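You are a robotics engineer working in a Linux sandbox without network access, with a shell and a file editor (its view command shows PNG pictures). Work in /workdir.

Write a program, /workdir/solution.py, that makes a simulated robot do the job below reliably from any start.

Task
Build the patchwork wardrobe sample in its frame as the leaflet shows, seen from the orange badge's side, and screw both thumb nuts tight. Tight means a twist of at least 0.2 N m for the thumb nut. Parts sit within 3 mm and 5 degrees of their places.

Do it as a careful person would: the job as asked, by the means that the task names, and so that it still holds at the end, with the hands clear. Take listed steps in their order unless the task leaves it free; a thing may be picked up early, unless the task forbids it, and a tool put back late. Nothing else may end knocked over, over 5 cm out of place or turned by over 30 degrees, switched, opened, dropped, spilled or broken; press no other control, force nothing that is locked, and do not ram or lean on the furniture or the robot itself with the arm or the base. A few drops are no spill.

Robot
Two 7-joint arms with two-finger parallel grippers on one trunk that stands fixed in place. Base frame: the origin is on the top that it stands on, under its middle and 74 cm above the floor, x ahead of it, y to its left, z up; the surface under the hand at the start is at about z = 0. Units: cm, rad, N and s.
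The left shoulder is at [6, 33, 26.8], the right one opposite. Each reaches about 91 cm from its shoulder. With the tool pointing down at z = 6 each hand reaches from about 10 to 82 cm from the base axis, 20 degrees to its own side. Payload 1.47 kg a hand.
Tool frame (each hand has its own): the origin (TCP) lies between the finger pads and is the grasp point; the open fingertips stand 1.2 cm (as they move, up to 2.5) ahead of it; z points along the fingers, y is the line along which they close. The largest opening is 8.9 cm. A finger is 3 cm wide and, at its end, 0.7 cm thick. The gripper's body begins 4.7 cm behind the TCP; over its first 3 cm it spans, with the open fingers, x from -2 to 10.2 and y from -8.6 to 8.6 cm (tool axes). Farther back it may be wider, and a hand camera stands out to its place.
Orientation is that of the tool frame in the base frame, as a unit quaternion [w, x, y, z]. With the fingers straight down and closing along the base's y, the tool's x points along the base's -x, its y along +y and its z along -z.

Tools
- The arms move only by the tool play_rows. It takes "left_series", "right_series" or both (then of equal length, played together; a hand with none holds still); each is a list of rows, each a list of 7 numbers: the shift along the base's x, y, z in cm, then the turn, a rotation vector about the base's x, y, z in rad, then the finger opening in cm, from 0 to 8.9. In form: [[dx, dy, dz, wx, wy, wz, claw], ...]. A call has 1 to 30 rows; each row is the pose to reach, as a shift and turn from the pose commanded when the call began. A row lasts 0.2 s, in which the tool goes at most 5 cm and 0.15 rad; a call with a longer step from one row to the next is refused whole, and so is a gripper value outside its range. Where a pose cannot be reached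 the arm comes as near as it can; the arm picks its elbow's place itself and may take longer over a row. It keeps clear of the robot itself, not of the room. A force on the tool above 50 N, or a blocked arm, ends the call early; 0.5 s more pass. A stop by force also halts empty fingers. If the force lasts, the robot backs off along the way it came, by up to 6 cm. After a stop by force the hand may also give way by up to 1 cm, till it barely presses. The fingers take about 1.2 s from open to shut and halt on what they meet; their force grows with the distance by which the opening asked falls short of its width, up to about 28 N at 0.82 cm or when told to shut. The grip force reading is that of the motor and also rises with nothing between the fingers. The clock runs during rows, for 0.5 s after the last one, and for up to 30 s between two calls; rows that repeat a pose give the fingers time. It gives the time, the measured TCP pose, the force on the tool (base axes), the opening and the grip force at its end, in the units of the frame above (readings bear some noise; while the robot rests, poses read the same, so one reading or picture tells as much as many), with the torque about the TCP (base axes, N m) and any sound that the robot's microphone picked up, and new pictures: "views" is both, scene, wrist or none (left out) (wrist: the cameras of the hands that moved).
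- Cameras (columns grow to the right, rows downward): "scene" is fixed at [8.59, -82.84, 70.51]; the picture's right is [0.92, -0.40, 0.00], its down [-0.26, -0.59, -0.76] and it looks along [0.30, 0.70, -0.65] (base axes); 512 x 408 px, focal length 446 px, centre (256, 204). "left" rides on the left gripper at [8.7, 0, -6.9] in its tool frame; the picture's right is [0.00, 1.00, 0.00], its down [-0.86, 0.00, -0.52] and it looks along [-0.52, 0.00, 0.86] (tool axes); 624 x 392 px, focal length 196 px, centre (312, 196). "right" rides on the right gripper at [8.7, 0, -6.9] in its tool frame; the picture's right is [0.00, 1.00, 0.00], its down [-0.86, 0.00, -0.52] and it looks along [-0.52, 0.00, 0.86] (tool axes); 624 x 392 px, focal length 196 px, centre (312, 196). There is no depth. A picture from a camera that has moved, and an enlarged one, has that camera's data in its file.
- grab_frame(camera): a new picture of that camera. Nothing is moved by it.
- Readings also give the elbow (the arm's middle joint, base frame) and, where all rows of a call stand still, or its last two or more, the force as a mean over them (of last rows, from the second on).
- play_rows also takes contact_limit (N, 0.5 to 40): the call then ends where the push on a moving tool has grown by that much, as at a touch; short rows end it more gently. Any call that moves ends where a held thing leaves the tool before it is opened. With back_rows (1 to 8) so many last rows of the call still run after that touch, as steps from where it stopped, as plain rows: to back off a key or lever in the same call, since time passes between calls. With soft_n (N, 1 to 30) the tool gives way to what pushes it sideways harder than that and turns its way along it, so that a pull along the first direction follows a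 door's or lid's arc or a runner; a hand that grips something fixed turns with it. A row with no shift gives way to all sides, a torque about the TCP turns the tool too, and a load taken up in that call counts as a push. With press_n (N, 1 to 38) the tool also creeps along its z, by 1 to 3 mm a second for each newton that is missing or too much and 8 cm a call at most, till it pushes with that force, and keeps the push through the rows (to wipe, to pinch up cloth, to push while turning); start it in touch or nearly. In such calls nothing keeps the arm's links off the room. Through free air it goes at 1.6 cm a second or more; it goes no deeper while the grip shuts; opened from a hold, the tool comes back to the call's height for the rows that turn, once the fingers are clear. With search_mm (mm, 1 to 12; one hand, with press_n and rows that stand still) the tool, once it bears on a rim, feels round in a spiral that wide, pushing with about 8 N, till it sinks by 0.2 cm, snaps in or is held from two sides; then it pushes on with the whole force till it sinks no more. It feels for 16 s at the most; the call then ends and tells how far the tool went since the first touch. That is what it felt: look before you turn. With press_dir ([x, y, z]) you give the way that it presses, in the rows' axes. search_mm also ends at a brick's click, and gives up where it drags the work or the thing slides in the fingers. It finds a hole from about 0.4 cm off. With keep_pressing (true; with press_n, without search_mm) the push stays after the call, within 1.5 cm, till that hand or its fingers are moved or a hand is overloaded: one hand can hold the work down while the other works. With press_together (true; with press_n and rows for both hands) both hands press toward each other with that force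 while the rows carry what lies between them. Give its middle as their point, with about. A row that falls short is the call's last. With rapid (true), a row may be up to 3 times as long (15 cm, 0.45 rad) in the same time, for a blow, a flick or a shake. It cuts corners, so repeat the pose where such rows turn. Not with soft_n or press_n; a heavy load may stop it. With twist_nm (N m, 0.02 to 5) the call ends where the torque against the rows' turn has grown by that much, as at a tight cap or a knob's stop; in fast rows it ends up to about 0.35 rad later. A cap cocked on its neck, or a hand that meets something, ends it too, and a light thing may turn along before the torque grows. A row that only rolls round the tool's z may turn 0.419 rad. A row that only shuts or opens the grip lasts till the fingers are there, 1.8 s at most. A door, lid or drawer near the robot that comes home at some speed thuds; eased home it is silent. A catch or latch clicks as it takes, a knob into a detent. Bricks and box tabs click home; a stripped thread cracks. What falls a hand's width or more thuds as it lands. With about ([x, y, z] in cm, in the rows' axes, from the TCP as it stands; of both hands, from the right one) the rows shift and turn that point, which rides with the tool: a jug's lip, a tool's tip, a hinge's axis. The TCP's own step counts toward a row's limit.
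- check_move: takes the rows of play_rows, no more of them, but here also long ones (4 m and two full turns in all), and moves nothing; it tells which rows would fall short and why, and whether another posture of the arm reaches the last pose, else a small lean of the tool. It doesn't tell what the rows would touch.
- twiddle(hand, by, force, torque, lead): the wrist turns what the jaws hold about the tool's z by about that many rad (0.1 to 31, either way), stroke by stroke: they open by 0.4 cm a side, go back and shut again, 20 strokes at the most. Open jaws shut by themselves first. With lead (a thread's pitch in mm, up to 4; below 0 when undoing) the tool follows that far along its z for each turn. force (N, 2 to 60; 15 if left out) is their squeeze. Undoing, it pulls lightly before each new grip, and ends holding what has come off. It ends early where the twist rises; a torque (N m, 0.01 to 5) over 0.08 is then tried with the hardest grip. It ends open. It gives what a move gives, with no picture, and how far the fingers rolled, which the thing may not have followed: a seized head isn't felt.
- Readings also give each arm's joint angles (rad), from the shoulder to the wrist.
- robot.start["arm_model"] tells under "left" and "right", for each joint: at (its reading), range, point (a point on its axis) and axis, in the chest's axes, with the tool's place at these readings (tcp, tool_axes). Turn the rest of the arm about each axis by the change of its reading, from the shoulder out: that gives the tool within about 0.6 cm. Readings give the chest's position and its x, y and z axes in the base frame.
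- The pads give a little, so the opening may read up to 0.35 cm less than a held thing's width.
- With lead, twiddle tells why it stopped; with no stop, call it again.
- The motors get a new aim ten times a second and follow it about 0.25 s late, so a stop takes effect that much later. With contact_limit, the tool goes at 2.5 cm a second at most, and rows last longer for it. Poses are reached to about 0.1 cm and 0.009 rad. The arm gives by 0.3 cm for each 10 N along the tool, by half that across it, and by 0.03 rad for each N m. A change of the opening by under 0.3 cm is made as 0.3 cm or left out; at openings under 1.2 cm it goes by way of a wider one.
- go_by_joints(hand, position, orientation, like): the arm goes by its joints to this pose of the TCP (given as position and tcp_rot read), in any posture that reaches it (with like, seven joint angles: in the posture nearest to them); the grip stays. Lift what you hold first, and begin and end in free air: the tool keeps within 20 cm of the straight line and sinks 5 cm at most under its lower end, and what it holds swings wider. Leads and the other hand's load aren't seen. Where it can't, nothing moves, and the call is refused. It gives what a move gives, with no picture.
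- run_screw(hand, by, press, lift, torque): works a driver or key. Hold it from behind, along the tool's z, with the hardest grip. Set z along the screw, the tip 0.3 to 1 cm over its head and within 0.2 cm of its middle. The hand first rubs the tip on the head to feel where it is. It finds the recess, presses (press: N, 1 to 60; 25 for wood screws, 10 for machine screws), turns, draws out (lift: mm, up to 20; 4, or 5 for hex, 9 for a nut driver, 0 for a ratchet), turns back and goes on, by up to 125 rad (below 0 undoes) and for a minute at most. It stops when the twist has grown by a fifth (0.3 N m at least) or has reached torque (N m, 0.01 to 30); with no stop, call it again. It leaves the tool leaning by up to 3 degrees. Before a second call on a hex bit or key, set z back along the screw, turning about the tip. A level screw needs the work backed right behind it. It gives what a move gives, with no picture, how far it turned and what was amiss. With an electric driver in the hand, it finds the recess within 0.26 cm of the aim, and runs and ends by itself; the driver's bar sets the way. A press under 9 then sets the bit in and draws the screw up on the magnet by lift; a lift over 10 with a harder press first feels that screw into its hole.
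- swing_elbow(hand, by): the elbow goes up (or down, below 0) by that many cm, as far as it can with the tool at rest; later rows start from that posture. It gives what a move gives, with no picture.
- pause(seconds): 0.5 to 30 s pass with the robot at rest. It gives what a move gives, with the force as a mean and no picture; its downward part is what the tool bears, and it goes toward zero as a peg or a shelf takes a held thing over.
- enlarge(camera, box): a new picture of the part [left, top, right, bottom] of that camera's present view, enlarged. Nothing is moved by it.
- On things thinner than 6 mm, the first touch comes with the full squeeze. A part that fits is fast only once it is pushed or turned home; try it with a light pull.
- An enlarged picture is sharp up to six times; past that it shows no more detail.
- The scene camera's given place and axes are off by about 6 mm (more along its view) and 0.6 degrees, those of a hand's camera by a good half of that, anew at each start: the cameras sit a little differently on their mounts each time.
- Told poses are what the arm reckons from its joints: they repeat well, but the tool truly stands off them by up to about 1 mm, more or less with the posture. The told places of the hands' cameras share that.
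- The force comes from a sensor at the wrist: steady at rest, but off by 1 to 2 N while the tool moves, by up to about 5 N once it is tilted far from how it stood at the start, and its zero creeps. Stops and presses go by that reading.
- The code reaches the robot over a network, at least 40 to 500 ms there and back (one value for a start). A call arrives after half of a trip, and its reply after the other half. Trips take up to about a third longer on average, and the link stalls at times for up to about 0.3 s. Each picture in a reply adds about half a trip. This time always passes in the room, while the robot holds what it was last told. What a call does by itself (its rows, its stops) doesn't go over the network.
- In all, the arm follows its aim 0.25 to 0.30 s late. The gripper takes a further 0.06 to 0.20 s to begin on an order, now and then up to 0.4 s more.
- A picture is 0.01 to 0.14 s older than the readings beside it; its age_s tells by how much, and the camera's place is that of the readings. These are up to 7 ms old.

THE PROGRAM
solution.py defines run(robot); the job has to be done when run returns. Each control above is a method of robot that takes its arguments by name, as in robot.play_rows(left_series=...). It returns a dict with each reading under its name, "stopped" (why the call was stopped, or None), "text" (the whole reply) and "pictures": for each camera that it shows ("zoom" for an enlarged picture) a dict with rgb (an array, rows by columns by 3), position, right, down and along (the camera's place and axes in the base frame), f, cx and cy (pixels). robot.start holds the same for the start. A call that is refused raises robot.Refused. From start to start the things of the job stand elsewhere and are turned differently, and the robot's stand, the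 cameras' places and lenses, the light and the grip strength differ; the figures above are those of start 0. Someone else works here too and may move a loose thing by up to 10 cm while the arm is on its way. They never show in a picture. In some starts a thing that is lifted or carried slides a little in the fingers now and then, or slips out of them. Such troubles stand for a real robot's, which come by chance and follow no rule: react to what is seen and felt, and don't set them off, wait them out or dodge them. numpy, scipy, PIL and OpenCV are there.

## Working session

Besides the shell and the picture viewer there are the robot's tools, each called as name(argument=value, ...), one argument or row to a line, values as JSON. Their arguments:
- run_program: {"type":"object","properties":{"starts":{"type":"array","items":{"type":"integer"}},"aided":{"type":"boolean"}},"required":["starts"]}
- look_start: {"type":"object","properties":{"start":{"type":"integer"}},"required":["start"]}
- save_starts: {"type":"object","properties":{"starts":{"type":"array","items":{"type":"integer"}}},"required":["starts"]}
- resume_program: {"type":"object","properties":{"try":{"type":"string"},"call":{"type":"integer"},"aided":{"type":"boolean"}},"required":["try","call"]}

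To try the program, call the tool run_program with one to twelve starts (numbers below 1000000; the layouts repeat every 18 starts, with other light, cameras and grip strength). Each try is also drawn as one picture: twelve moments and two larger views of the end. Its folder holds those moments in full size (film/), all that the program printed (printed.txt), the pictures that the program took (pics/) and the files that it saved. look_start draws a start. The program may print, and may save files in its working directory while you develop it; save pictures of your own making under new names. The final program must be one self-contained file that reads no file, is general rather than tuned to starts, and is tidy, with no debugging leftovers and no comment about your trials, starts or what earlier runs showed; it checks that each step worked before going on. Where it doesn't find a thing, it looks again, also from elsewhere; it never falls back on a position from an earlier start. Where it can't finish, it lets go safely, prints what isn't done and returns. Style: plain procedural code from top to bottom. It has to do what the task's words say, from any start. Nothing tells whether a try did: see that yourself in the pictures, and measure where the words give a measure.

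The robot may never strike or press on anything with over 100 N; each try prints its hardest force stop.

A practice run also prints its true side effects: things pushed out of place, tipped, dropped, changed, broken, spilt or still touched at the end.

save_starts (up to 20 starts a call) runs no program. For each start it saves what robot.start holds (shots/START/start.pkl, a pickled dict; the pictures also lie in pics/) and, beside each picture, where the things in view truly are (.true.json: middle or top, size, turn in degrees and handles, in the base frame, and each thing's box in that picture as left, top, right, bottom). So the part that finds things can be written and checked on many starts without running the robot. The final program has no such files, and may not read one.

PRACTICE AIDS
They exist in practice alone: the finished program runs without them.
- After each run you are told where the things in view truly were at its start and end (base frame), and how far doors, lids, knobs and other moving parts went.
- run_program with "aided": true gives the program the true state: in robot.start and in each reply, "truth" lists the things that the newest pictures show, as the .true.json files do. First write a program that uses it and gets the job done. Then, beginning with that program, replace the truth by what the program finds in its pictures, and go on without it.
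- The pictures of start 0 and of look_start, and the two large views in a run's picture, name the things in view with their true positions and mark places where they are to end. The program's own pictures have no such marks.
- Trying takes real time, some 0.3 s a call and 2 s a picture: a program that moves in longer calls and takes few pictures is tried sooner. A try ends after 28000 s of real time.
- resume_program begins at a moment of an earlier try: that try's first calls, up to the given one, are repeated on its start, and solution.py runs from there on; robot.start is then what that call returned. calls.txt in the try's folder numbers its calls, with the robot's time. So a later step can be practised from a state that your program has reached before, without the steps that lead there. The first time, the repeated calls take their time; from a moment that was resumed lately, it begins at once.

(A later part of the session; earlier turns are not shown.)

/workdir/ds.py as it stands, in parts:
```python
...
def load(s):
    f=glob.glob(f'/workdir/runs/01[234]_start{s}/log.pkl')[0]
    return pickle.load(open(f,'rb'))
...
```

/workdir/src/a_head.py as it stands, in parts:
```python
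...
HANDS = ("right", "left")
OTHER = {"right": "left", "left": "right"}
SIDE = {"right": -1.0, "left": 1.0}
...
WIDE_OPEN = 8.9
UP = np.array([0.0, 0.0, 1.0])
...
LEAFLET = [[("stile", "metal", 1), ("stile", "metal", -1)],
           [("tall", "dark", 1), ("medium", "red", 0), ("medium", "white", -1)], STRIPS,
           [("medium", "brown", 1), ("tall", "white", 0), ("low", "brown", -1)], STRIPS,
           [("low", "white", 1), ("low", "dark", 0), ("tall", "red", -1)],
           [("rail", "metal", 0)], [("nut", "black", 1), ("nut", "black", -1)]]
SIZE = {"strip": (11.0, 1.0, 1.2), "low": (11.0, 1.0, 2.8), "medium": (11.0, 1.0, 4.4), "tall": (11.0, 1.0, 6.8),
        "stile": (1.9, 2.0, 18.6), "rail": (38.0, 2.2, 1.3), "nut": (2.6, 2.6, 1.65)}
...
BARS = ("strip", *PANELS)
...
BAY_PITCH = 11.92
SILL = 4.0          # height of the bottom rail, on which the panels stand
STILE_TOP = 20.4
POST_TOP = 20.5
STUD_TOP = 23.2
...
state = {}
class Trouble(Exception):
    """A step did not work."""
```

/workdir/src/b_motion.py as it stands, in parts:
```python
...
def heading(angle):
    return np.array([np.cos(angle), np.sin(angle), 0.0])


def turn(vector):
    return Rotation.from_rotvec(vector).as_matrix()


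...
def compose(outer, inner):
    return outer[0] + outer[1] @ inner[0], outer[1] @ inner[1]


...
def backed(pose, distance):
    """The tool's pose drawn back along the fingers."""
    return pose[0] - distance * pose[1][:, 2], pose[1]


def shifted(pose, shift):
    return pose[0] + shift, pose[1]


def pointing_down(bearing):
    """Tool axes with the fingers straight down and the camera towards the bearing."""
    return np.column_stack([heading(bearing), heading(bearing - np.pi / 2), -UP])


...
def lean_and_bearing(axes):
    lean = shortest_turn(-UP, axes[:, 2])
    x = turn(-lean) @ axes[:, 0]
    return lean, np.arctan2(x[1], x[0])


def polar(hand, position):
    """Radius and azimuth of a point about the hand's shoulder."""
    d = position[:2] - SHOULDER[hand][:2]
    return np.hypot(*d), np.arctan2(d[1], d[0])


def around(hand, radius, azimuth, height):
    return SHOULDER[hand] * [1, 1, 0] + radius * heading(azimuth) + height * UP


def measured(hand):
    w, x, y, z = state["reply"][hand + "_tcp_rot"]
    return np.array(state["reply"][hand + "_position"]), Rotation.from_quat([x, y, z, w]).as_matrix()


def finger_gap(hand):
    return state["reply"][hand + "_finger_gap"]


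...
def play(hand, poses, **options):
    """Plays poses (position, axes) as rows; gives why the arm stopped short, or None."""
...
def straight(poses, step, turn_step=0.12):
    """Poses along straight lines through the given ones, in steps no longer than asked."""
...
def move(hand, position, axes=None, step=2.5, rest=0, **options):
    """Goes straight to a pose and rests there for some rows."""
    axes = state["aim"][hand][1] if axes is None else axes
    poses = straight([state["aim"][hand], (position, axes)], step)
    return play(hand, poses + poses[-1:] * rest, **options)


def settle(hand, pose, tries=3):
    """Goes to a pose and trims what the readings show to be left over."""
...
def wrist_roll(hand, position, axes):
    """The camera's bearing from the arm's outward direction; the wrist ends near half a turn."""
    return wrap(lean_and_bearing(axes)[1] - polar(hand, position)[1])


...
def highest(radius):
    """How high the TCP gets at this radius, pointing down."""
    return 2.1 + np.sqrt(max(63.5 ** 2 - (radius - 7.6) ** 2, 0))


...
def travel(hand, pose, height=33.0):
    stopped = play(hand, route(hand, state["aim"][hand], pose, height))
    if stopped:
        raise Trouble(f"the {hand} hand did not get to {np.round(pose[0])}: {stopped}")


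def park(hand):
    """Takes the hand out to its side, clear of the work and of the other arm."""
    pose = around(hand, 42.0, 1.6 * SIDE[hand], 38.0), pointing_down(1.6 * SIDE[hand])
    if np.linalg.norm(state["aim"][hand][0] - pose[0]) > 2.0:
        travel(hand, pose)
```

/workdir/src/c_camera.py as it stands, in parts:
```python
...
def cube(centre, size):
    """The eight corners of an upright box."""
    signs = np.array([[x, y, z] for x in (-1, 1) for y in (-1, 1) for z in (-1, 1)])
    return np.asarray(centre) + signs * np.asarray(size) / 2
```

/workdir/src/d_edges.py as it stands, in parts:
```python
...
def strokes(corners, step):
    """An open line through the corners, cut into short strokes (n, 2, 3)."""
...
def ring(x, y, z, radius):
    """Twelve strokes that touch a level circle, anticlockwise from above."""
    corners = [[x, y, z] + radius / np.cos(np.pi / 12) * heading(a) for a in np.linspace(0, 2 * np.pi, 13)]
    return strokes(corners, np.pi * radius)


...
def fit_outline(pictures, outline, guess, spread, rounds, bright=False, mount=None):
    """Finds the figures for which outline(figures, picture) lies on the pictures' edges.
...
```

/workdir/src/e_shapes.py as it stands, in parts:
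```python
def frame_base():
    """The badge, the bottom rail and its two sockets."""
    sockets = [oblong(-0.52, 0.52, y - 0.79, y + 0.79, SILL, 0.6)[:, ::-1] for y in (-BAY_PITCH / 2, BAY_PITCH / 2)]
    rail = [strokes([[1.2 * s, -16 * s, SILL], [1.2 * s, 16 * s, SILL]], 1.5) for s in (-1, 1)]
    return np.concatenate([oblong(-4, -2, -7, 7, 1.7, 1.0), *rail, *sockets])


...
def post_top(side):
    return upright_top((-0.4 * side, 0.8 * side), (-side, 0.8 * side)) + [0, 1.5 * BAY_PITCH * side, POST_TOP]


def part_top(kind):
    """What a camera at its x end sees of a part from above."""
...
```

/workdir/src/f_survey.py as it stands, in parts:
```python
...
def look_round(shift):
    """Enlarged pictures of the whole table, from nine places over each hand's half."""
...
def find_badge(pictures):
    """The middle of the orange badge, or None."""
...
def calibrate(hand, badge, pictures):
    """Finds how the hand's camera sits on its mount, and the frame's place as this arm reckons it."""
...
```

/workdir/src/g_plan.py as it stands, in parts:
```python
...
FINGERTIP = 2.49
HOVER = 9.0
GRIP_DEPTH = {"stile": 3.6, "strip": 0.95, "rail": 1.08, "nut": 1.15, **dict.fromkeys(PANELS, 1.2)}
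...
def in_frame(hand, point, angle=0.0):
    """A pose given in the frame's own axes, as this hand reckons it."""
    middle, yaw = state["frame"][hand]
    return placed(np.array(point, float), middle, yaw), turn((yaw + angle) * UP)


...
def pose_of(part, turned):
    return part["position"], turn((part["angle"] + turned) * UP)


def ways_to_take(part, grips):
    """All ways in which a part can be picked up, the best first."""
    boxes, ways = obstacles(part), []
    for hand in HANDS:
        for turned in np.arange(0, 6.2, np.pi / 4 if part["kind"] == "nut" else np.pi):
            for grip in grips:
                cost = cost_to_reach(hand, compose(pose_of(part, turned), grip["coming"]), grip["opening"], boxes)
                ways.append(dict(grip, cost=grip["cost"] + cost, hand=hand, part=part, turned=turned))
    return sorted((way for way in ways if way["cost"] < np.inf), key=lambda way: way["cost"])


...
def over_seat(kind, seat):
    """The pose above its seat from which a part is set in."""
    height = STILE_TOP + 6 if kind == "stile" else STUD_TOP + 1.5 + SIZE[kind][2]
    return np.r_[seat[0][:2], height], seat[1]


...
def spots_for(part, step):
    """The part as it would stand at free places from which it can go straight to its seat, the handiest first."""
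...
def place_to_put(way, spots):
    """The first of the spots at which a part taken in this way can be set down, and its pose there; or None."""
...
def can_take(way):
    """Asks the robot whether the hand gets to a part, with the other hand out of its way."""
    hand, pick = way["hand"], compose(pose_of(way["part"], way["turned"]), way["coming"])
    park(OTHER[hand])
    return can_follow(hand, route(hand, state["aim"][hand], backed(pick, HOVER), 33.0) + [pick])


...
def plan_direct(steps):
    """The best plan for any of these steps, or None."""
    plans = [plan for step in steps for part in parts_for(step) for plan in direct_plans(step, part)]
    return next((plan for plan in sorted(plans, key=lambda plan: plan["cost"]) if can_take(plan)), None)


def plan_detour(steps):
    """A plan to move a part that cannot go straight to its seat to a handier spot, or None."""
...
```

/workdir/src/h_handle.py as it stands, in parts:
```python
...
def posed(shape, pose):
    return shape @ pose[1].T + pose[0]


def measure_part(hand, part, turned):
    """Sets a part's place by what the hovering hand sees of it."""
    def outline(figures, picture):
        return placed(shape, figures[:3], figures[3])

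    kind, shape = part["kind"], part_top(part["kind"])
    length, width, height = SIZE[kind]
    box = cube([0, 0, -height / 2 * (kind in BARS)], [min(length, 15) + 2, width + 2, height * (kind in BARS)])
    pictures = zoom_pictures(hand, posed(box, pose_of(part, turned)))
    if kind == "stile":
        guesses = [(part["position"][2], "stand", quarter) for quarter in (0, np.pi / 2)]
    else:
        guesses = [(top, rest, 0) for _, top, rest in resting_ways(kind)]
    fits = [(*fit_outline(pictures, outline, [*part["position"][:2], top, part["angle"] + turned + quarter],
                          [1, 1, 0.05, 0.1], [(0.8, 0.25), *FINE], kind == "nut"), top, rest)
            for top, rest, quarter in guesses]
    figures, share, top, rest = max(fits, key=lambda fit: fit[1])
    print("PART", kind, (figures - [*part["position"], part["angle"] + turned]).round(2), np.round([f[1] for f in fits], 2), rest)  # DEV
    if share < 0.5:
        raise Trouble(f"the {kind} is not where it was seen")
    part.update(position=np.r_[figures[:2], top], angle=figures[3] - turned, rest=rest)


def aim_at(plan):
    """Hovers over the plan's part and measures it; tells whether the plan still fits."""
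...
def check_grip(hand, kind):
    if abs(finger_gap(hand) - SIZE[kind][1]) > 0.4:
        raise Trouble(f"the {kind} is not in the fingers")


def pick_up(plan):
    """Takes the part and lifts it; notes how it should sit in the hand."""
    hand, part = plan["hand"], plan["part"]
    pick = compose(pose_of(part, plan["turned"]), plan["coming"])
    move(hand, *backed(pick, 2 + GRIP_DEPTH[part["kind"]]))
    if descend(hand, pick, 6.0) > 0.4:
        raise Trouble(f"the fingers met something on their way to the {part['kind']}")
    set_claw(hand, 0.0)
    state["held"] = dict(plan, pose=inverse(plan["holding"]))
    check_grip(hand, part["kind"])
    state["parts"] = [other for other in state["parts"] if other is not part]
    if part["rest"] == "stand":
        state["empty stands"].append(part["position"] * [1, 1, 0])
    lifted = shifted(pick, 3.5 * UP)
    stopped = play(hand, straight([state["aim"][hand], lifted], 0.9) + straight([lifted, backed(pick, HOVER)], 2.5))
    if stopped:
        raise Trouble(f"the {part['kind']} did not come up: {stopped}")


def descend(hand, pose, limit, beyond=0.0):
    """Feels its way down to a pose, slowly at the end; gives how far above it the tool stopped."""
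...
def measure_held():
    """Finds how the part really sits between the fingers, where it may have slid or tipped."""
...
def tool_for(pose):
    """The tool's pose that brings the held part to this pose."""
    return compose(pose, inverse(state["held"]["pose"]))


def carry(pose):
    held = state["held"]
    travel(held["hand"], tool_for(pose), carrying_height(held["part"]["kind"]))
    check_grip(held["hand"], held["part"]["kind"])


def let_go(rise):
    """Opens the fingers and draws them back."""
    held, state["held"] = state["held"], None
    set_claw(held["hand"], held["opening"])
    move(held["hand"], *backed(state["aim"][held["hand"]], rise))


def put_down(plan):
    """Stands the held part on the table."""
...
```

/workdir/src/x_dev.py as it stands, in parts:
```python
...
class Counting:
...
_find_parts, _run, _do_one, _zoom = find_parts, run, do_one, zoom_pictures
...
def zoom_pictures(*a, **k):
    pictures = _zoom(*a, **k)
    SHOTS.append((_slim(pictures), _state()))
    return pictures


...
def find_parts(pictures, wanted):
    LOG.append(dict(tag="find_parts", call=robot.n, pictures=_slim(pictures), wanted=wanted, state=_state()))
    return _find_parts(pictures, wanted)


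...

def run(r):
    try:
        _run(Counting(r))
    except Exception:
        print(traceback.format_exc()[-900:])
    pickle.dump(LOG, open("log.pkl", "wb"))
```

View /workdir/start0/pics/000_scene.png

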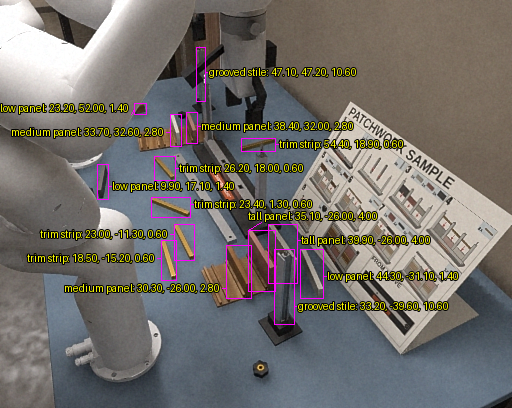

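```bash
cd /workdir; for s in 26 22 32 30; do echo == $s; grep -E "Mishap|HELD" runs/018_start$s/printed.txt | cut -c1-130; done; python -c "
import pickle
s=pickle.load(open('shots/0/start.pkl','rb'))
for j in s['arm_model']['left']['joints'] if 'joints' in s['arm_model']['left'] else [s['arm_model']['left']]: print(j)
"
```

```text
== 26
HELD stile [-0.161  0.048  0.053 -0.     0.024  0.001] [0.88]
HELD stile [-0.097 -0.106  0.128 -0.003  0.027  0.   ] [1.]
HELD tall [ 0.04  -0.078 -0.017  0.001 -0.001  0.001] [0.89]
HELD medium [-0.085 -0.084  0.02  -0.    -0.01   0.003] [0.91]
HELD medium [-0.155  0.086  0.061 -0.003 -0.011  0.002] [0.89]
HELD strip [-0.145  0.075  0.106  0.    -0.001 -0.008] [1.]
HELD strip [-0.001 -0.062  0.148 -0.    -0.012 -0.003] [1.]
HELD strip [-0.05  -0.054  0.109 -0.    -0.017  0.004] [1.]
HELD tall [ 0.072  0.004  0.028 -0.002 -0.012 -0.001] [0.98]
Mishap: the left hand did not get to [ 31. -29.  15.]: the arm fell short
HELD medium [-0.075 -0.096 -0.015 -0.001 -0.003  0.002] [0.94]
HELD low [-0.143  0.085  0.024  0.003 -0.004  0.001] [0.96]
HELD low [-0.04   0.073 -0.002 -0.001 -0.003  0.   ] [0.94]
HELD strip [-0.002  0.008  0.091 -0.    -0.004 -0.003] [0.93]
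HELD strip [-0.073 -0.04   0.077 -0.    -0.015 -0.005] [1.]
HELD strip [ 0.127 -0.124 -0.119 -0.001  0.    -0.001] [1.]
Mishap: the strip is not in the fingers
HELD strip [-0.115 -0.049  0.171  0.    -0.01   0.004] [1.]
HELD low [-0.016  0.1   -0.045  0.004  0.008 -0.003] [0.88]
HELD tall [ 0.146 -0.048 -0.011  0.003 -0.009 -0.003] [0.98]
HELD low [-0.103  0.121 -0.002 -0.     0.001  0.003] [0.94]
HELD low [-0.113 -0.111  0.158 -0.001 -0.017 -0.001] [0.88]
HELD rail [ 0.062  0.089 -0.189  0.     0.029  0.   ] [1.]
HELD nut [ 0.168 -0.113 -0.284 -0.    -0.004 -0.   ] [1.]
HELD nut [-0.021 -0.057  0.014  0.     0.012 -0.   ] [0.96]
HELD nut [ 0.259  0.    -0.269  0.    -0.003  0.   ] [1.]
== 22
HELD stile [-0.172  0.043  0.192  0.004  0.04  -0.   ] [0.86]
HELD stile [-0.264 -0.059  0.21  -0.004  0.047  0.   ] [0.86]
Mishap: the stile did not go home
HELD stile [-0.016 -0.026 -0.142  0.007 -0.024 -0.   ] [0.8  0.8  0.49 0.8  0.43 0.61 0.53 0.49]
Mishap: the stile is not where it was seen
call 279 Mishap: no part for the next step was found in reach
call 337 Mishap: no part for the next step was found in reach
== 32
HELD stile [-0.233  0.066  0.191  0.007  0.044 -0.001] [0.86]
HELD stile [-0.237 -0.089  0.063 -0.002  0.052 -0.   ] [0.84 0.84 0.71 0.82 0.69 0.69 0.67 0.28]
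Mishap: the stile did not go home
HELD stile [ 0.153 -0.019 -0.305  0.009 -0.075 -0.001] [0.82 0.61 0.41 0.86]
HELD stile [-0.13  -0.07  -0.04  -0.005  0.028  0.   ] [0.88]
HELD tall [-0.236  0.099 -0.01  -0.011 -0.009  0.002] [0.93]
HELD medium [-0.077 -0.004  0.07  -0.008 -0.011 -0.001] [0.94]
HELD medium [-0.025 -0.087 -0.09  -0.008  0.003  0.005] [0.91]
HELD strip [ 0.134 -0.001 -0.181 -0.     0.014  0.002] [1.]
HELD strip [-0.028 -0.015  0.034 -0.    -0.006 -0.004] [1.]
HELD strip [ 0.009 -0.045  0.019 -0.    -0.01  -0.005] [0.95]
HELD tall [ 0.152 -0.038 -0.003  0.002 -0.011 -0.001] [0.96]
HELD medium [-0.147 -0.044  0.045  0.001  0.018  0.005] [0.81 0.66 0.68 0.66 0.81 0.66 0.66 0.62]
HELD medium [-0.005  0.098 -0.037 -0.01  -0.006  0.   ] [1.]
HELD low [-0.279  0.025 -0.046 -0.     0.001 -0.   ] [1.]
HELD low [ 0.239 -0.063 -0.004 -0.003  0.     0.001] [0.92]
HELD strip [ 0.12  -0.085  0.03  -0.001 -0.009 -0.006] [1.]
HELD strip [-0.28   0.087  0.066  0.    -0.013  0.001] [1.]
HELD strip [ 0.027 -0.159  0.04   0.003  0.141  0.006] [0.77 0.6  1.  ]
HELD strip [ 0.053 -0.108  0.088 -0.001 -0.007 -0.005] [1.]
HELD low [-0.213  0.008  0.748 -0.004 -0.024  0.002] [0.84 1.  ]
HELD low [ 0.071 -0.082 -0.019 -0.001  0.006  0.001] [0.98]
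HELD tall [ 0.028 -0.047 -0.247 -0.007 -0.019  0.002] [1.]
HELD rail [ 0.074 -0.007 -0.226 -0.001  0.024 -0.003] [0.98]
HELD nut [ 0.164 -0.073 -0.286 -0.    -0.003  0.   ] [1.]
HELD nut [ 0.152  0.06  -0.328  0.    -0.007  0.   ] [1.]
== 30
HELD stile [-0.122 -0.043 -0.087 -0.003  0.014  0.001] [0.9]
HELD stile [-0.066  0.051 -0.001  0.002  0.011  0.001] [0.96]
HELD tall [-0.107  0.113  0.017 -0.013 -0.01   0.002] [0.91]
HELD medium [-0.062 -0.142  0.015 -0.006 -0.005  0.005] [0.92]
HELD medium [ 0.019 -0.132 -0.006 -0.013 -0.003  0.002] [0.91]
HELD strip [-0.014 -0.14   0.048 -0.001 -0.001  0.001] [0.95]
HELD strip [-0.195  0.021  0.156  0.    -0.011 -0.001] [1.]
HELD strip [-0.185  0.111  0.104 -0.    -0.02  -0.002] [1.]
HELD low [-0.027 -0.114  0.031 -0.002 -0.002  0.001] [0.98]
HELD tall [ 0.086  0.089 -0.078  0.006 -0.01  -0.001] [0.95]
HELD medium [-0.027  0.076 -0.118  0.008 -0.005  0.   ] [0.98]
HELD strip [-0.059  0.029  0.168 -0.    -0.011 -0.001] [1.]
HELD strip [ 0.144  0.045 -0.158 -0.     0.023 -0.001] [0.95]
HELD strip [ 0.11  -0.141 -0.02   0.001  0.002  0.   ] [0.98]
HELD strip [-0.158  0.058  0.246 -0.001 -0.011  0.   ] [0.95]
HELD strip [ 0.18   0.075 -0.203 -0.     0.015 -0.002] [0.98]
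HELD low [-0.054  0.096  0.021  0.    -0.01   0.   ] [0.98]
HELD tall [ 0.037 -0.148 -0.009  0.003 -0.     0.001] [0.91]
HELD low [-0.215  0.099  0.627  0.007 -0.023 -0.002] [0.78 0.86]
HELD rail [ 0.138 -0.016 -0.174 -0.001  0.022 -0.001] [1.]
HELD nut [ 0.245  0.034 -0.213  0.     0.     0.   ] [1.]
HELD nut [ 0.177 -0.007 -0.255 -0.     0.009 -0.   ] [1.]
Mishap: the nut did not go home
HELD nut [ 0.061 -0.053 -0.097 -0.     0.018 -0.   ] [1.]
HELD nut [ 0.26  -0.066 -0.249 -0.     0.005  0.   ] [1.]
{'at': [0.61174, -0.48677, -0.27908, 2.16299, -0.13038, 1.45002, -2.76233], 'range': [[-3.05433, 3.05433], [-2.02458, 2.05949], [-3.05433, 3.05433], [-0.05236, 3.15905], [-3.05433, 3.05433], [-1.65806, 3.10669], [-3.05433, 3.05433]], 'point': [[6.0, 33.0, 0.0], [6.0, 33.0, 0.0], [-5.22, 40.87, 25.9], [-0.74, 39.49, 28.26], [32.08, 27.49, 31.77], [32.08, 27.49, 31.77], [39.14, 24.68, 22.07]], 'axis': [[0.0, 0.0, -1.0], [0.5743, 0.8186, 0.0], [0.3829, -0.2687, -0.8838], [0.3528, 0.9268, -0.1289], [-0.9221, 0.3677, 0.1202], [0.3704, 0.9289, 0.0003], [-0.0004, -0.0001, 1.0]], 'slides': [False, False, False, False, False, False, False], 'tcp': [39.15, 24.68, 7.09], 'tool_axes': [[-1.0, 0.0002, -0.0004], [0.0002, 1.0, 0.0001], [0.0004, 0.0001, -1.0]]}
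```

```bash
cd /workdir; cat > /tmp/j.py <<'E'
import pickle,sys,numpy as np
np.set_printoptions(suppress=True,linewidth=200,precision=1)
L=pickle.load(open(f'/workdir/runs/{sys.argv[1]}/log.pkl','rb'))
for e in L:
    if e['tag'] in ('step','measure_part'):
        r=e['state']['reply']
        print(e['call'],e['tag'][:4],*[f"{np.array(r[h+'_joint angles'])} {np.array(r[h+'_position']).round()}" for h in ('left','right')])
E
python /tmp/j.py 018_start26 | head -32; head -5 runs/018_start26/calls.txt; tail -3 runs/018_start26/calls.txt
```

```text
94 step [-0.5 -0.3 -0.9  1.8 -0.2  1.6  0.2] [ 5. 75. 38.] [-0.5  0.3  1.7  1.7 -0.3  1.5 -1.8] [35.  5. 34.]
98 meas [-0.  -0.2 -0.4  2.1 -0.1  1.2 -0.2] [43. 50. 27.] [-2.9  1.   2.1  1.7 -0.8  1.9  0.7] [  5. -75.  38.]
113 step [ 0.4 -0.2  0.2  2.1  0.   1.3  0.5] [41. 10. 28.] [-2.9  1.   2.1  1.7 -0.8  1.9  0.7] [  5. -75.  38.]
116 meas [-0.5 -0.3 -0.9  1.8 -0.2  1.6  0.2] [ 5. 75. 38.] [-1.4  0.9  2.   2.  -0.8  1.6 -0.6] [ 49. -29.  27.]
117 step [-0.5 -0.3 -0.9  1.8 -0.2  1.6  0.2] [ 5. 75. 38.] [-1.4  0.9  2.   2.  -0.8  1.6 -0.6] [ 49. -29.  27.]
119 meas [-0.5 -0.3 -0.9  1.8 -0.2  1.6  0.2] [ 5. 75. 38.] [-1.6  0.6  2.   2.1 -0.5  1.4  0.7] [ 49. -29.  27.]
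139 step [-0.5 -0.3 -0.9  1.8 -0.2  1.6  0.2] [ 5. 75. 38.] [-0.9  0.2  1.7  1.9 -0.2  1.3  0.9] [41. -2. 28.]
144 meas [ 0.3  0.  -0.4  2.2  0.   0.9 -1.6] [51. 38. 18.] [-2.9  1.   2.1  1.7 -0.8  1.9  0.7] [  5. -75.  38.]
162 step [ 0.6 -0.5  0.   2.3  0.   1.3 -1. ] [35. 15. 28.] [-2.9  1.   2.1  1.7 -0.8  1.9  0.7] [  5. -75.  38.]
165 meas [ 0.3 -0.1 -0.4  2.4 -0.1  0.9 -1.6] [46. 38. 15.] [-2.9  1.   2.1  1.7 -0.8  1.9  0.7] [  5. -75.  38.]
183 step [ 0.7 -0.2  0.1  2.1  0.   1.2 -0.8] [34.  3. 28.] [-2.9  1.   2.1  1.7 -0.8  1.9  0.7] [  5. -75.  38.]
186 meas [ 0.4 -0.3 -0.5  2.6 -0.2  0.9 -1.5] [41. 38. 15.] [-2.9  1.   2.1  1.7 -0.8  1.9  0.7] [  5. -75.  38.]
205 step [ 0.6  0.   0.3  1.8 -0.   1.3  2.5] [34. -7. 28.] [-2.9  1.   2.1  1.7 -0.8  1.9  0.7] [  5. -75.  38.]
208 meas [ 0.8  0.1  0.5  2.3 -0.1  0.8  2.1] [21. -9. 12.] [-2.9  1.   2.1  1.7 -0.8  1.9  0.7] [  5. -75.  38.]
225 step [ 0.6 -0.3  0.2  2.2  0.1  1.2  2.3] [34.  5. 28.] [-2.9  1.   2.1  1.7 -0.8  1.9  0.7] [  5. -75.  38.]
230 meas [-0.2 -0.5 -1.   1.8 -0.4  1.6  0.4] [ 5. 75. 38.] [-1.3  0.3  2.5  2.6 -0.2  0.8  1.2] [20. -0. 12.]
247 step [-0.2 -0.5 -1.   1.8 -0.4  1.6  0.4] [ 5. 75. 38.] [-1.2  0.6  2.2  2.2 -0.5  1.4 -0.4] [35. -7. 28.]
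253 meas [ 1.   0.7 -0.6  1.6  0.4  1.   1.5] [59.  4. 12.] [-2.9  1.   2.1  1.7 -0.8  1.9  0.7] [  5. -75.  38.]
271 step [ 1.1 -0.5 -0.4  2.3 -0.2  1.3 -0.8] [35. 15. 28.] [-2.9  1.   2.1  1.7 -0.8  1.9  0.7] [  5. -75.  38.]
274 meas [-0.1 -0.6 -1.1  1.8 -0.5  1.7  0.4] [ 5. 75. 38.] [-2.3  0.4  2.5  2.5 -0.3  1.   1.8] [ 41. -28.  18.]
291 step [-0.1 -0.6 -1.1  1.8 -0.5  1.7  0.4] [ 5. 75. 38.] [-1.5  0.1  2.5  2.  -0.1  1.3  2.5] [34.  3. 28.]
355 step [-0.   0.4 -1.3  1.4  0.4  1.6 -0.3] [33. 77. 38.] [-2.  -0.2  0.4  1.8  0.1  1.5 -0.1] [  5. -75.  38.]
358 meas [ 1.5  0.9 -0.5  1.   0.4  1.3 -0.4] [ 32. -30.  15.] [-2.  -0.2  0.4  1.8  0.1  1.5 -0.1] [  5. -75.  38.]
375 step [ 1.3 -0.6 -0.6  2.3 -0.3  1.3 -0.7] [35. 15. 28.] [-2.  -0.2  0.4  1.8  0.1  1.5 -0.1] [  5. -75.  38.]
377 meas [ 0.5 -0.6 -1.2  2.6 -0.5  1.3  0.4] [25. 51. 12.] [-2.  -0.2  0.4  1.8  0.1  1.5 -0.1] [  5. -75.  38.]
389 step [ 0.7 -0.6  0.4  3.   0.8  0.6  2. ] [20.  5. 12.] [-2.  -0.2  0.4  1.8  0.1  1.5 -0.1] [  5. -75.  38.]
395 meas [ 0.5 -0.3  0.6  2.6  0.3  0.8  2.5] [20.  1. 13.] [-2.  -0.2  0.4  1.8  0.1  1.5 -0.1] [  5. -75.  38.]
412 step [ 0.5  0.   0.5  1.8 -0.   1.3  2.5] [35. -7. 28.] [-2.  -0.2  0.3  1.8  0.1  1.5 -0.1] [  5. -75.  38.]
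423 meas [-0.7 -0.3 -0.8  1.8 -0.2  1.5  0.2] [ 5. 75. 38.] [-0.6 -0.8  1.7  2.1  0.9  1.1  1.7] [22. 13. 12.]
440 step [-0.7 -0.3 -0.8  1.8 -0.2  1.5  0.2] [ 5. 75. 38.] [-0.7 -0.6  1.3  1.9  0.5  1.4  2. ] [35.  3. 28.]
445 meas [-0.7 -0.3 -0.8  1.8 -0.2  1.5  0.2] [ 5. 75. 38.] [ 0.1 -0.   0.9  2.4  0.   0.8 -0.6] [28.  2. 12.]
462 step [-0.7 -0.3 -0.8  1.8 -0.2  1.5  0.2] [ 5. 75. 38.] [-0.  -0.4  0.6  2.2  0.3  1.3 -1. ] [35. -7. 28.]
1 2.5 s play_rows
2 5.3 s play_rows
3 12.2 s play_rows
4 19.0 s play_rows
5 20.0 s play_rows
784 1820.3 s twiddle
785 1821.9 s play_rows
786 1827.5 s play_rows
```

```bash
cd /workdir; python - <<'E'
import re
def sub(f,a,b,n=1):
    s=open(f).read(); assert s.count(a)>=1,(f,a); open(f,'w').write(s.replace(a,b) if n==0 else s.replace(a,b,n))
# posture
open('src/b_motion.py','w').write(open('/workdir/src/b_motion.py').read() if False else open('src/b_motion.py').read()) if False else None
s=open('src/b_motion.py').read().rstrip('\n')
s+='''


def relax(hand):
    """Brings an empty arm back to its usual posture if its joints have wound away from it."""
    azimuth = polar(hand, state["aim"][hand][0])[1]
    third = -0.42 * (azimuth + 0.7 * SIDE[hand])
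    if abs(state["reply"][hand + "_joint angles"][2] - third) > 0.7:
        travel(hand, (around(hand, 42.0, azimuth, 42.0), pointing_down(azimuth)))
        print("RELAX", hand, state["reply"][hand + "_joint angles"], end=" ")  # DEV
        state["reply"] = robot.go_by_joints(hand=hand, position=state["reply"][hand + "_position"],
                                            orientation=state["reply"][hand + "_tcp_rot"],
                                            like=[-azimuth - third, -0.2, third, 1.7, 0.0, 1.6, 0.0])
        state["aim"][hand] = measured(hand)
        print(state["reply"][hand + "_joint angles"], state["reply"]["stopped"])  # DEV


'''
open('src/b_motion.py','w').write(s)
sub('src/b_motion.py','''    if stopped:
        raise Trouble(f"the {hand} hand did not get''','''    if stopped:
        print("SHORT", measured(hand)[0], state["reply"][hand + "_joint angles"], state["reply"]["text"][:400])  # DEV
        raise Trouble(f"the {hand} hand did not get''')
sub('src/h_handle.py','max(fits, key=lambda fit: fit[1])\n    print("PART"','max(fits, key=lambda fit: fit[1] + 0.25 * (fit[3] == part["rest"]))\n    print("PART"')
sub('src/f_survey.py','''        park(OTHER[hand])
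        for radius''','''        park(OTHER[hand])
        relax(hand)
        for radius''')
sub('src/f_survey.py','''    park(OTHER[hand])
    bases''','''    park(OTHER[hand])
    relax(hand)
    bases''')
sub('src/g_plan.py','''                ways.append(dict(grip, cost=grip["cost"] + cost,''','''                cost += state["failed"].count((part["kind"], part["colour"], hand))
                ways.append(dict(grip, cost=grip["cost"] + cost,''')
E
cat > src/i_build.py <<'E'
# ---------------------------------------------------------------- building

LOWEST_IN_BAY = 11.0    # below this height of the TCP the camera would meet the stile
TILT = 0.17


def measure_frame(hand, shape, box):
    """How far a piece of the frame, given in the frame's axes, stands from where it is expected; and how well it shows."""
    def outline(figures, picture):
        return posed(shape, frame) + [*figures, 0]

    frame = in_frame(hand, [0, 0, 0])
    pictures = zoom_pictures(hand, posed(box, frame))
    figures, share = fit_outline(pictures, outline, [0, 0], [0.3, 0.3], [(0.4, 0.1), (0.1, 0.07), (0, 0.07)])
    print("FRAME", figures.round(2), round(share, 2))  # DEV
    return np.r_[figures, 0], share


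def upright_shift(hand, number):
    """How far the top of a post (-3, 3) or stile (-1, 1) stands from where it is expected."""
    top = np.array([0, number * BAY_PITCH / 2, STILE_TOP])
    shape = post_top(np.sign(number)) if abs(number) == 3 else part_top("stile") + top
    shift, share = measure_frame(hand, shape, cube(top, [3, 3, 1]))
    if share < 0.4:
        raise Trouble("the top of an upright is not seen where it belongs")
    return shift


def camera_side(hand, seat):
    """1 if the camera stands out to the frame's left when a part is in this seat, -1 if to its right."""
    return round(seat[1][:, 0] @ heading(state["frame"][hand][1] + np.pi / 2))


def tries_round(step):
    """Batches of sideways shifts to try; the part is measured anew before each batch."""
    near, far = ([step * size * heading(a) for a in np.arange(count) * 2 * np.pi / count]
                 for size, count in ((1, 6), (1.8, 10)))
    return [[0 * UP], [0 * UP] + near[::2], [0 * UP] + near[1::2], far[::2], far[1::2]]


def feel_in(seat, rise, shifts):
    """Lowers the held part onto its seat, shifted in each of these ways; tells whether it went home."""
    hand, kind = state["held"]["hand"], state["held"]["part"]["kind"]
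    for shift in shifts:
        settle(hand, tool_for(shifted(seat, shift + rise * UP)))
        above = state["aim"][hand]
        play(hand, straight([above, shifted(above, -(rise + 0.3) * UP)], 0.2), contact_limit=5.0)
        left = measured(hand)[0][2] - tool_for(seat)[0][2]
        print("  feel", shift.round(2), round(left, 2), state["reply"][hand + "_wrist_force"])  # DEV
        check_grip(hand, kind)
        if left < 0.35:
            return True
        move(hand, *above)
    return False


def set_stile(plan):
    hand, seat, side = plan["hand"], plan["seat"], plan["step"][2]
    position, axes = shifted(over_seat("stile", seat), -2.5 * side * heading(state["frame"][hand][1] + np.pi / 2))
    carry((position, turn(-0.3 * np.sign(wrist_roll(hand, *tool_for(seat))) * UP) @ axes))
    looking = state["aim"][hand]
    for shifts in tries_round(0.13):
        move(hand, *looking)
        measure_held()
        shift, share = measure_frame(hand, frame_base(), cube([0, side * BAY_PITCH / 2, SILL], [4, 5, 0]))
        if share < 0.4:
            raise Trouble("the socket is not seen where it belongs")
        if feel_in(shifted(seat, shift), 2.7, shifts):
            let_go(HOVER)
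            return
    raise Trouble("the stile did not go into its socket")


def set_bar(plan):
    """Dips the end under the camera into its groove, pushes it home there, levels the bar and slides it down."""
    def dipped(gap, height, tilt):
        axes = seat[1] @ turn([0, tilt, 0])
        return tool_for((web - gap * along + height * UP - axes @ corner, axes))

    hand, seat, (kind, _, bay) = plan["hand"], plan["seat"], plan["step"]
    along, corner = seat[1][:, 0], np.array([SIZE[kind][0] / 2, 0, -SIZE[kind][2]])
    aside = heading(state["frame"][hand][1])
    carry(shifted(over_seat(kind, seat), -2.5 * aside))
    measure_held()
    seat = shifted(seat, upright_shift(hand, 2 * bay + camera_side(hand, seat)))
    web = seat[0] * [1, 1, 0] + 5.56 * along
    move(hand, *dipped(0.2, STUD_TOP + 0.3, TILT))
    stopped = play(hand, straight([state["aim"][hand], dipped(0.2, 21.0, TILT)], 0.5)
                   + straight([dipped(0.2, 21.0, TILT), dipped(0.2, 19.9, TILT)], 0.2), contact_limit=5.0)
    print("  dip", state["reply"][hand + "_wrist_force"], stopped)  # DEV
    way = [dipped(0.2, 19.9, TILT), dipped(-0.04, 19.9, 0.07), dipped(-0.07, 19.9, 0), dipped(0.06, 19.3, 0)]
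    stopped = stopped or play(hand, straight(way, 0.2, 0.02), contact_limit=15.0)
    print("  level", state["reply"][hand + "_wrist_force"], stopped)  # DEV
    home = tool_for(seat)
    short = max(LOWEST_IN_BAY - home[0][2], 0)
    if stopped or descend(hand, shifted(home, short * UP), 8.0, 0 if short else 0.25) > 0.3:
        raise Trouble(f"the {kind} stuck on its way down")
    let_go(0)


def set_rail(plan):
    hand, seat = plan["hand"], plan["seat"]
    carry(shifted(over_seat("rail", seat), -3.0 * heading(state["frame"][hand][1])))
    looking = state["aim"][hand]
    for shifts in tries_round(0.13):
        move(hand, *looking)
        measure_held()
        shift = upright_shift(hand, camera_side(hand, seat))
        if feel_in(shifted(seat, shift), STUD_TOP - POST_TOP + 0.4, shifts):
            let_go(0)
            return
    raise Trouble("the rail did not go over the studs")


def set_nut(plan):
    """Sets the nut on its stud and turns it until the wrist feels it tight."""
    hand, seat, side = plan["hand"], plan["seat"], plan["step"][2]
    top = np.array([0, 1.5 * BAY_PITCH * side, STUD_TOP])
    carry(shifted(over_seat("nut", seat), 1.5 * UP - 2.0 * seat[1][:, 0]))
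    looking = state["aim"][hand]
    for shifts in tries_round(0.11):
        move(hand, *looking)
        measure_held()
        shift, share = measure_frame(hand, ring(*top, 0.21), cube(top, [2, 2, 2]))
        if feel_in(shifted(seat, shift * (share > 0.5)), 1.2, shifts):
            break
    else:
        raise Trouble("the nut did not go onto its stud")
    centre = compose(measured(hand), state["held"]["pose"])[0]
    let_go(0)
    upright = pointing_down(lean_and_bearing(measured(hand)[1])[1])
    settle(hand, (np.r_[centre[:2], seat[0][2] + FINGERTIP - GRIP_DEPTH["nut"]], upright))
    for _ in range(6):
        state["reply"] = robot.twiddle(hand=hand, by=31.0, force=15.0, torque=0.3, lead=1.0)
        state["aim"][hand], state["claw"][hand] = measured(hand), plan["opening"]
        print("  twiddle", state["reply"]["stopped"], measured(hand)[0], state["reply"]["text"][-80:])  # DEV
        if state["reply"]["stopped"]:
            break
    tight = "torque asked for" in (state["reply"]["stopped"] or "")
    move(hand, *backed(state["aim"][hand], HOVER))
    if not tight:
        raise Trouble("the nut did not come tight")


def check_seated(hand, kind, seat):
    """Looks at a part's top edges from the side, to see that they lie as low as they should."""
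    def outline(figures, picture):
        return posed(edges, shifted(seat, figures[0] * UP))

    half, width = min(SIZE[kind][0] / 2 - 1.5, 9), SIZE[kind][1]
    edges = np.concatenate([strokes([[-0.3 * half, y, 0], [half, y, 0]], 0.5) for y in (-width / 2, width / 2)])
    above = np.r_[state["aim"][hand][0][:2], 28.0]
    play(hand, straight([state["aim"][hand], (above, state["aim"][hand][1])], 2.5))
    move(hand, above - 6 * heading(state["frame"][hand][1]))
    pictures = zoom_pictures(hand, posed(cube([0.35 * half, 0, 0], [1.3 * half + 1, width + 2, 1]), seat))
    (rise,), share = fit_outline(pictures, outline, [0], [0.3], [(0.15, 0.1), (0, 0.1)])
    print("SEATED", round(rise, 2), round(share, 2))  # DEV


E
cat > src/j_run.py <<'E'
# ---------------------------------------------------------------- the job

def get_ready():
    """Notes the start, and brings both hands up with their wrists away from their stops."""
    start = robot.start
    state.update({"reply": start, "held": None, "surveyed": False, "done": [], "failed": [], "parts": [],
                  "empty stands": [], "frame": {}, "aim": {}, "claw": {}, "mount": {}, "lens": {}})
    for hand in HANDS:
        state["aim"][hand], state["claw"][hand], state["mount"][hand] = measured(hand), WIDE_OPEN, np.zeros(6)
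        state["lens"][hand] = {key: start["pictures"][hand][key] for key in ("f", "cx", "cy")}
    for hand in HANDS:
        position, axes = state["aim"][hand]
        move(hand, np.r_[position[:2], 38.0], turn(-0.4 * SIDE[hand] * start[hand + "_joint angles"][6] * UP) @ axes)


def steps_left():
    left = [step for steps in LEAFLET for step in steps]
    for step in state["done"]:
        left.remove(step)
    return left


def next_steps():
    """What is left to do of the leaflet's first unfinished step."""
    done = len(state["done"])
    for steps in LEAFLET:
        if done < len(steps):
            return [step for step in steps if step not in state["done"][len(state["done"]) - done:]]
        done -= len(steps)
    return []


def survey(shift):
    """Looks over the table for the parts that are still to go in; at first also for the frame."""
    pictures = look_round(shift)
    if len(state["frame"]) < 2:
        badge = find_badge(pictures)
        if badge is None:
            raise Trouble("the badge was not found")
        for hand in HANDS[::-1]:
            calibrate(hand, badge, pictures)
    missing = find_parts(pictures, [step[:2] for step in steps_left()])
    print("SURVEY missing", missing, [(p["kind"], round(float(p["score"]), 2)) for p in state["parts"][-3:]])  # DEV
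    state["surveyed"] = True


def do_one(steps):
    """Brings one part of these steps into the frame, or at least to a handier spot."""
    for hand in HANDS:
        relax(hand)
    plan = plan_direct(steps) or plan_detour(steps)
    if plan is None:
        raise Trouble("no part for the next step was found in reach")
    print("PLAN", plan["step"], plan["hand"], plan["part"]["position"].round(1), round(plan["cost"], 1), "moved" in plan, state["reply"]["time"])  # DEV
    kind, colour, bay = plan["step"]
    state["failed"].append((kind, colour, plan["hand"]))
    if aim_at(plan):
        pick_up(plan)
        if "moved" in plan:
            put_down(plan)
        else:
            {"stile": set_stile, "rail": set_rail, "nut": set_nut}.get(kind, set_bar)(plan)
            if kind == "stile":
                upright_shift(plan["hand"], bay)
            elif kind != "nut":
                check_seated(plan["hand"], kind, plan["seat"])
            state["done"].append(plan["step"])
    state["failed"].pop()


def draw_up():
    """After a mishap: takes the hands straight up, with what they hold clear of the grooves."""
    held = state["held"]
    for hand in HANDS:
        position, _ = state["aim"][hand]
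        hang = SIZE[held["part"]["kind"]][2] if held and held["part"]["kind"] in BARS else 0
        move(hand, position + max(min(27.5 + hang, highest(polar(hand, position)[0])) - position[2], 0) * UP)


def set_aside():
    """Frees the hand: a stile goes back into its stand, anything else onto a free spot."""
    held = state["held"]
    hand, part = held["hand"], held["part"]
    if abs(finger_gap(hand) - SIZE[part["kind"]][1]) > 0.4:
        let_go(0)
    elif part["kind"] == "stile":
        stand = pose_of(part, held["turned"])
        for shifts in tries_round(0.15):
            carry(shifted(stand, 7 * UP))
            measure_held()
            if feel_in(stand, 3.5, shifts):
                let_go(HOVER)
                state["empty stands"].pop()
                return
        raise Trouble("the stile did not go back into its stand")
    else:
        plan = place_to_put(held, spots_for(part, held["step"]))
        if plan is None:
            raise Trouble(f"there is no room to put the {part['kind']} down")
        put_down(plan)


def run(the_robot):
    global robot
    robot = the_robot
    get_ready()
    mishaps = 0
    while next_steps() and mishaps < 4:
        try:
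            if state["held"]:
                set_aside()
            elif not state["surveyed"]:
                survey(0.12 * (mishaps % 3))
            else:
                do_one(next_steps())
        except (Trouble, robot.Refused) as trouble:
            print("Mishap:", trouble)
            mishaps += 1
            state["surveyed"] = False
            draw_up()
    for hand in HANDS:
        park(hand)
    print("left", steps_left())


E
python - <<'E'
s=open('/workdir/src/x_dev.py').read()
s=s.replace('''def run(r):
    try:
        _run(Counting(r))
    except Exception:
        print(traceback.format_exc()[-900:])
''','''_print, TEXT, BRIEF = print, [], []


def print(*a, end="\\n"):
    line = " ".join(str(x) for x in a)
    TEXT.append(line + end)
    if line.startswith(("Mishap", "left", "Trace", "SURVEY", "Not done", "Done", "!")):
        BRIEF.append(f"[{robot.n}] " + line[:900 if line.startswith("Trace") else 170])


def run(r):
    try:
        _run(Counting(r))
    except Exception:
        print("Trace", traceback.format_exc()[-900:])
    open("dev.txt", "w").write("".join(TEXT))
    _print("\\n".join(BRIEF))
''')
open('/workdir/src/x_dev.py','w').write(s)
E
cat tdev.py; ./build.sh src/x_dev.py; python -c "import solution"
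```

```text
import sys,time,glob,numpy as np
np.set_printoptions(suppress=True,linewidth=200)
from ds import *
for f in sorted(glob.glob('/workdir/src/[a-w]_*.py')): exec(compile(open(f).read(),f,'exec'))
def draw(p,ends,k=1,col=(0,255,0),im=None):
    if im is None: im=cv2.resize(p['rgb'].copy(),None,fx=k,fy=k,interpolation=cv2.INTER_CUBIC)
    for e in ends:
        m=e.mean(0); e=m+(e-m)*0.6
        uv=np.clip((e*k-0.5)*16,-1e6,1e6).astype(int); cv2.line(im,tuple(uv[0]),tuple(uv[1]),col,1,cv2.LINE_AA,4)
    return im
def truth(s):
    T={}
    for f in glob.glob(f'/workdir/shots/{s%18}/pics/*.true.json'):
        for t in json.load(open(f))['things']: T[(t['name'],*t['centre'])]=t
    return list(T.values())
```

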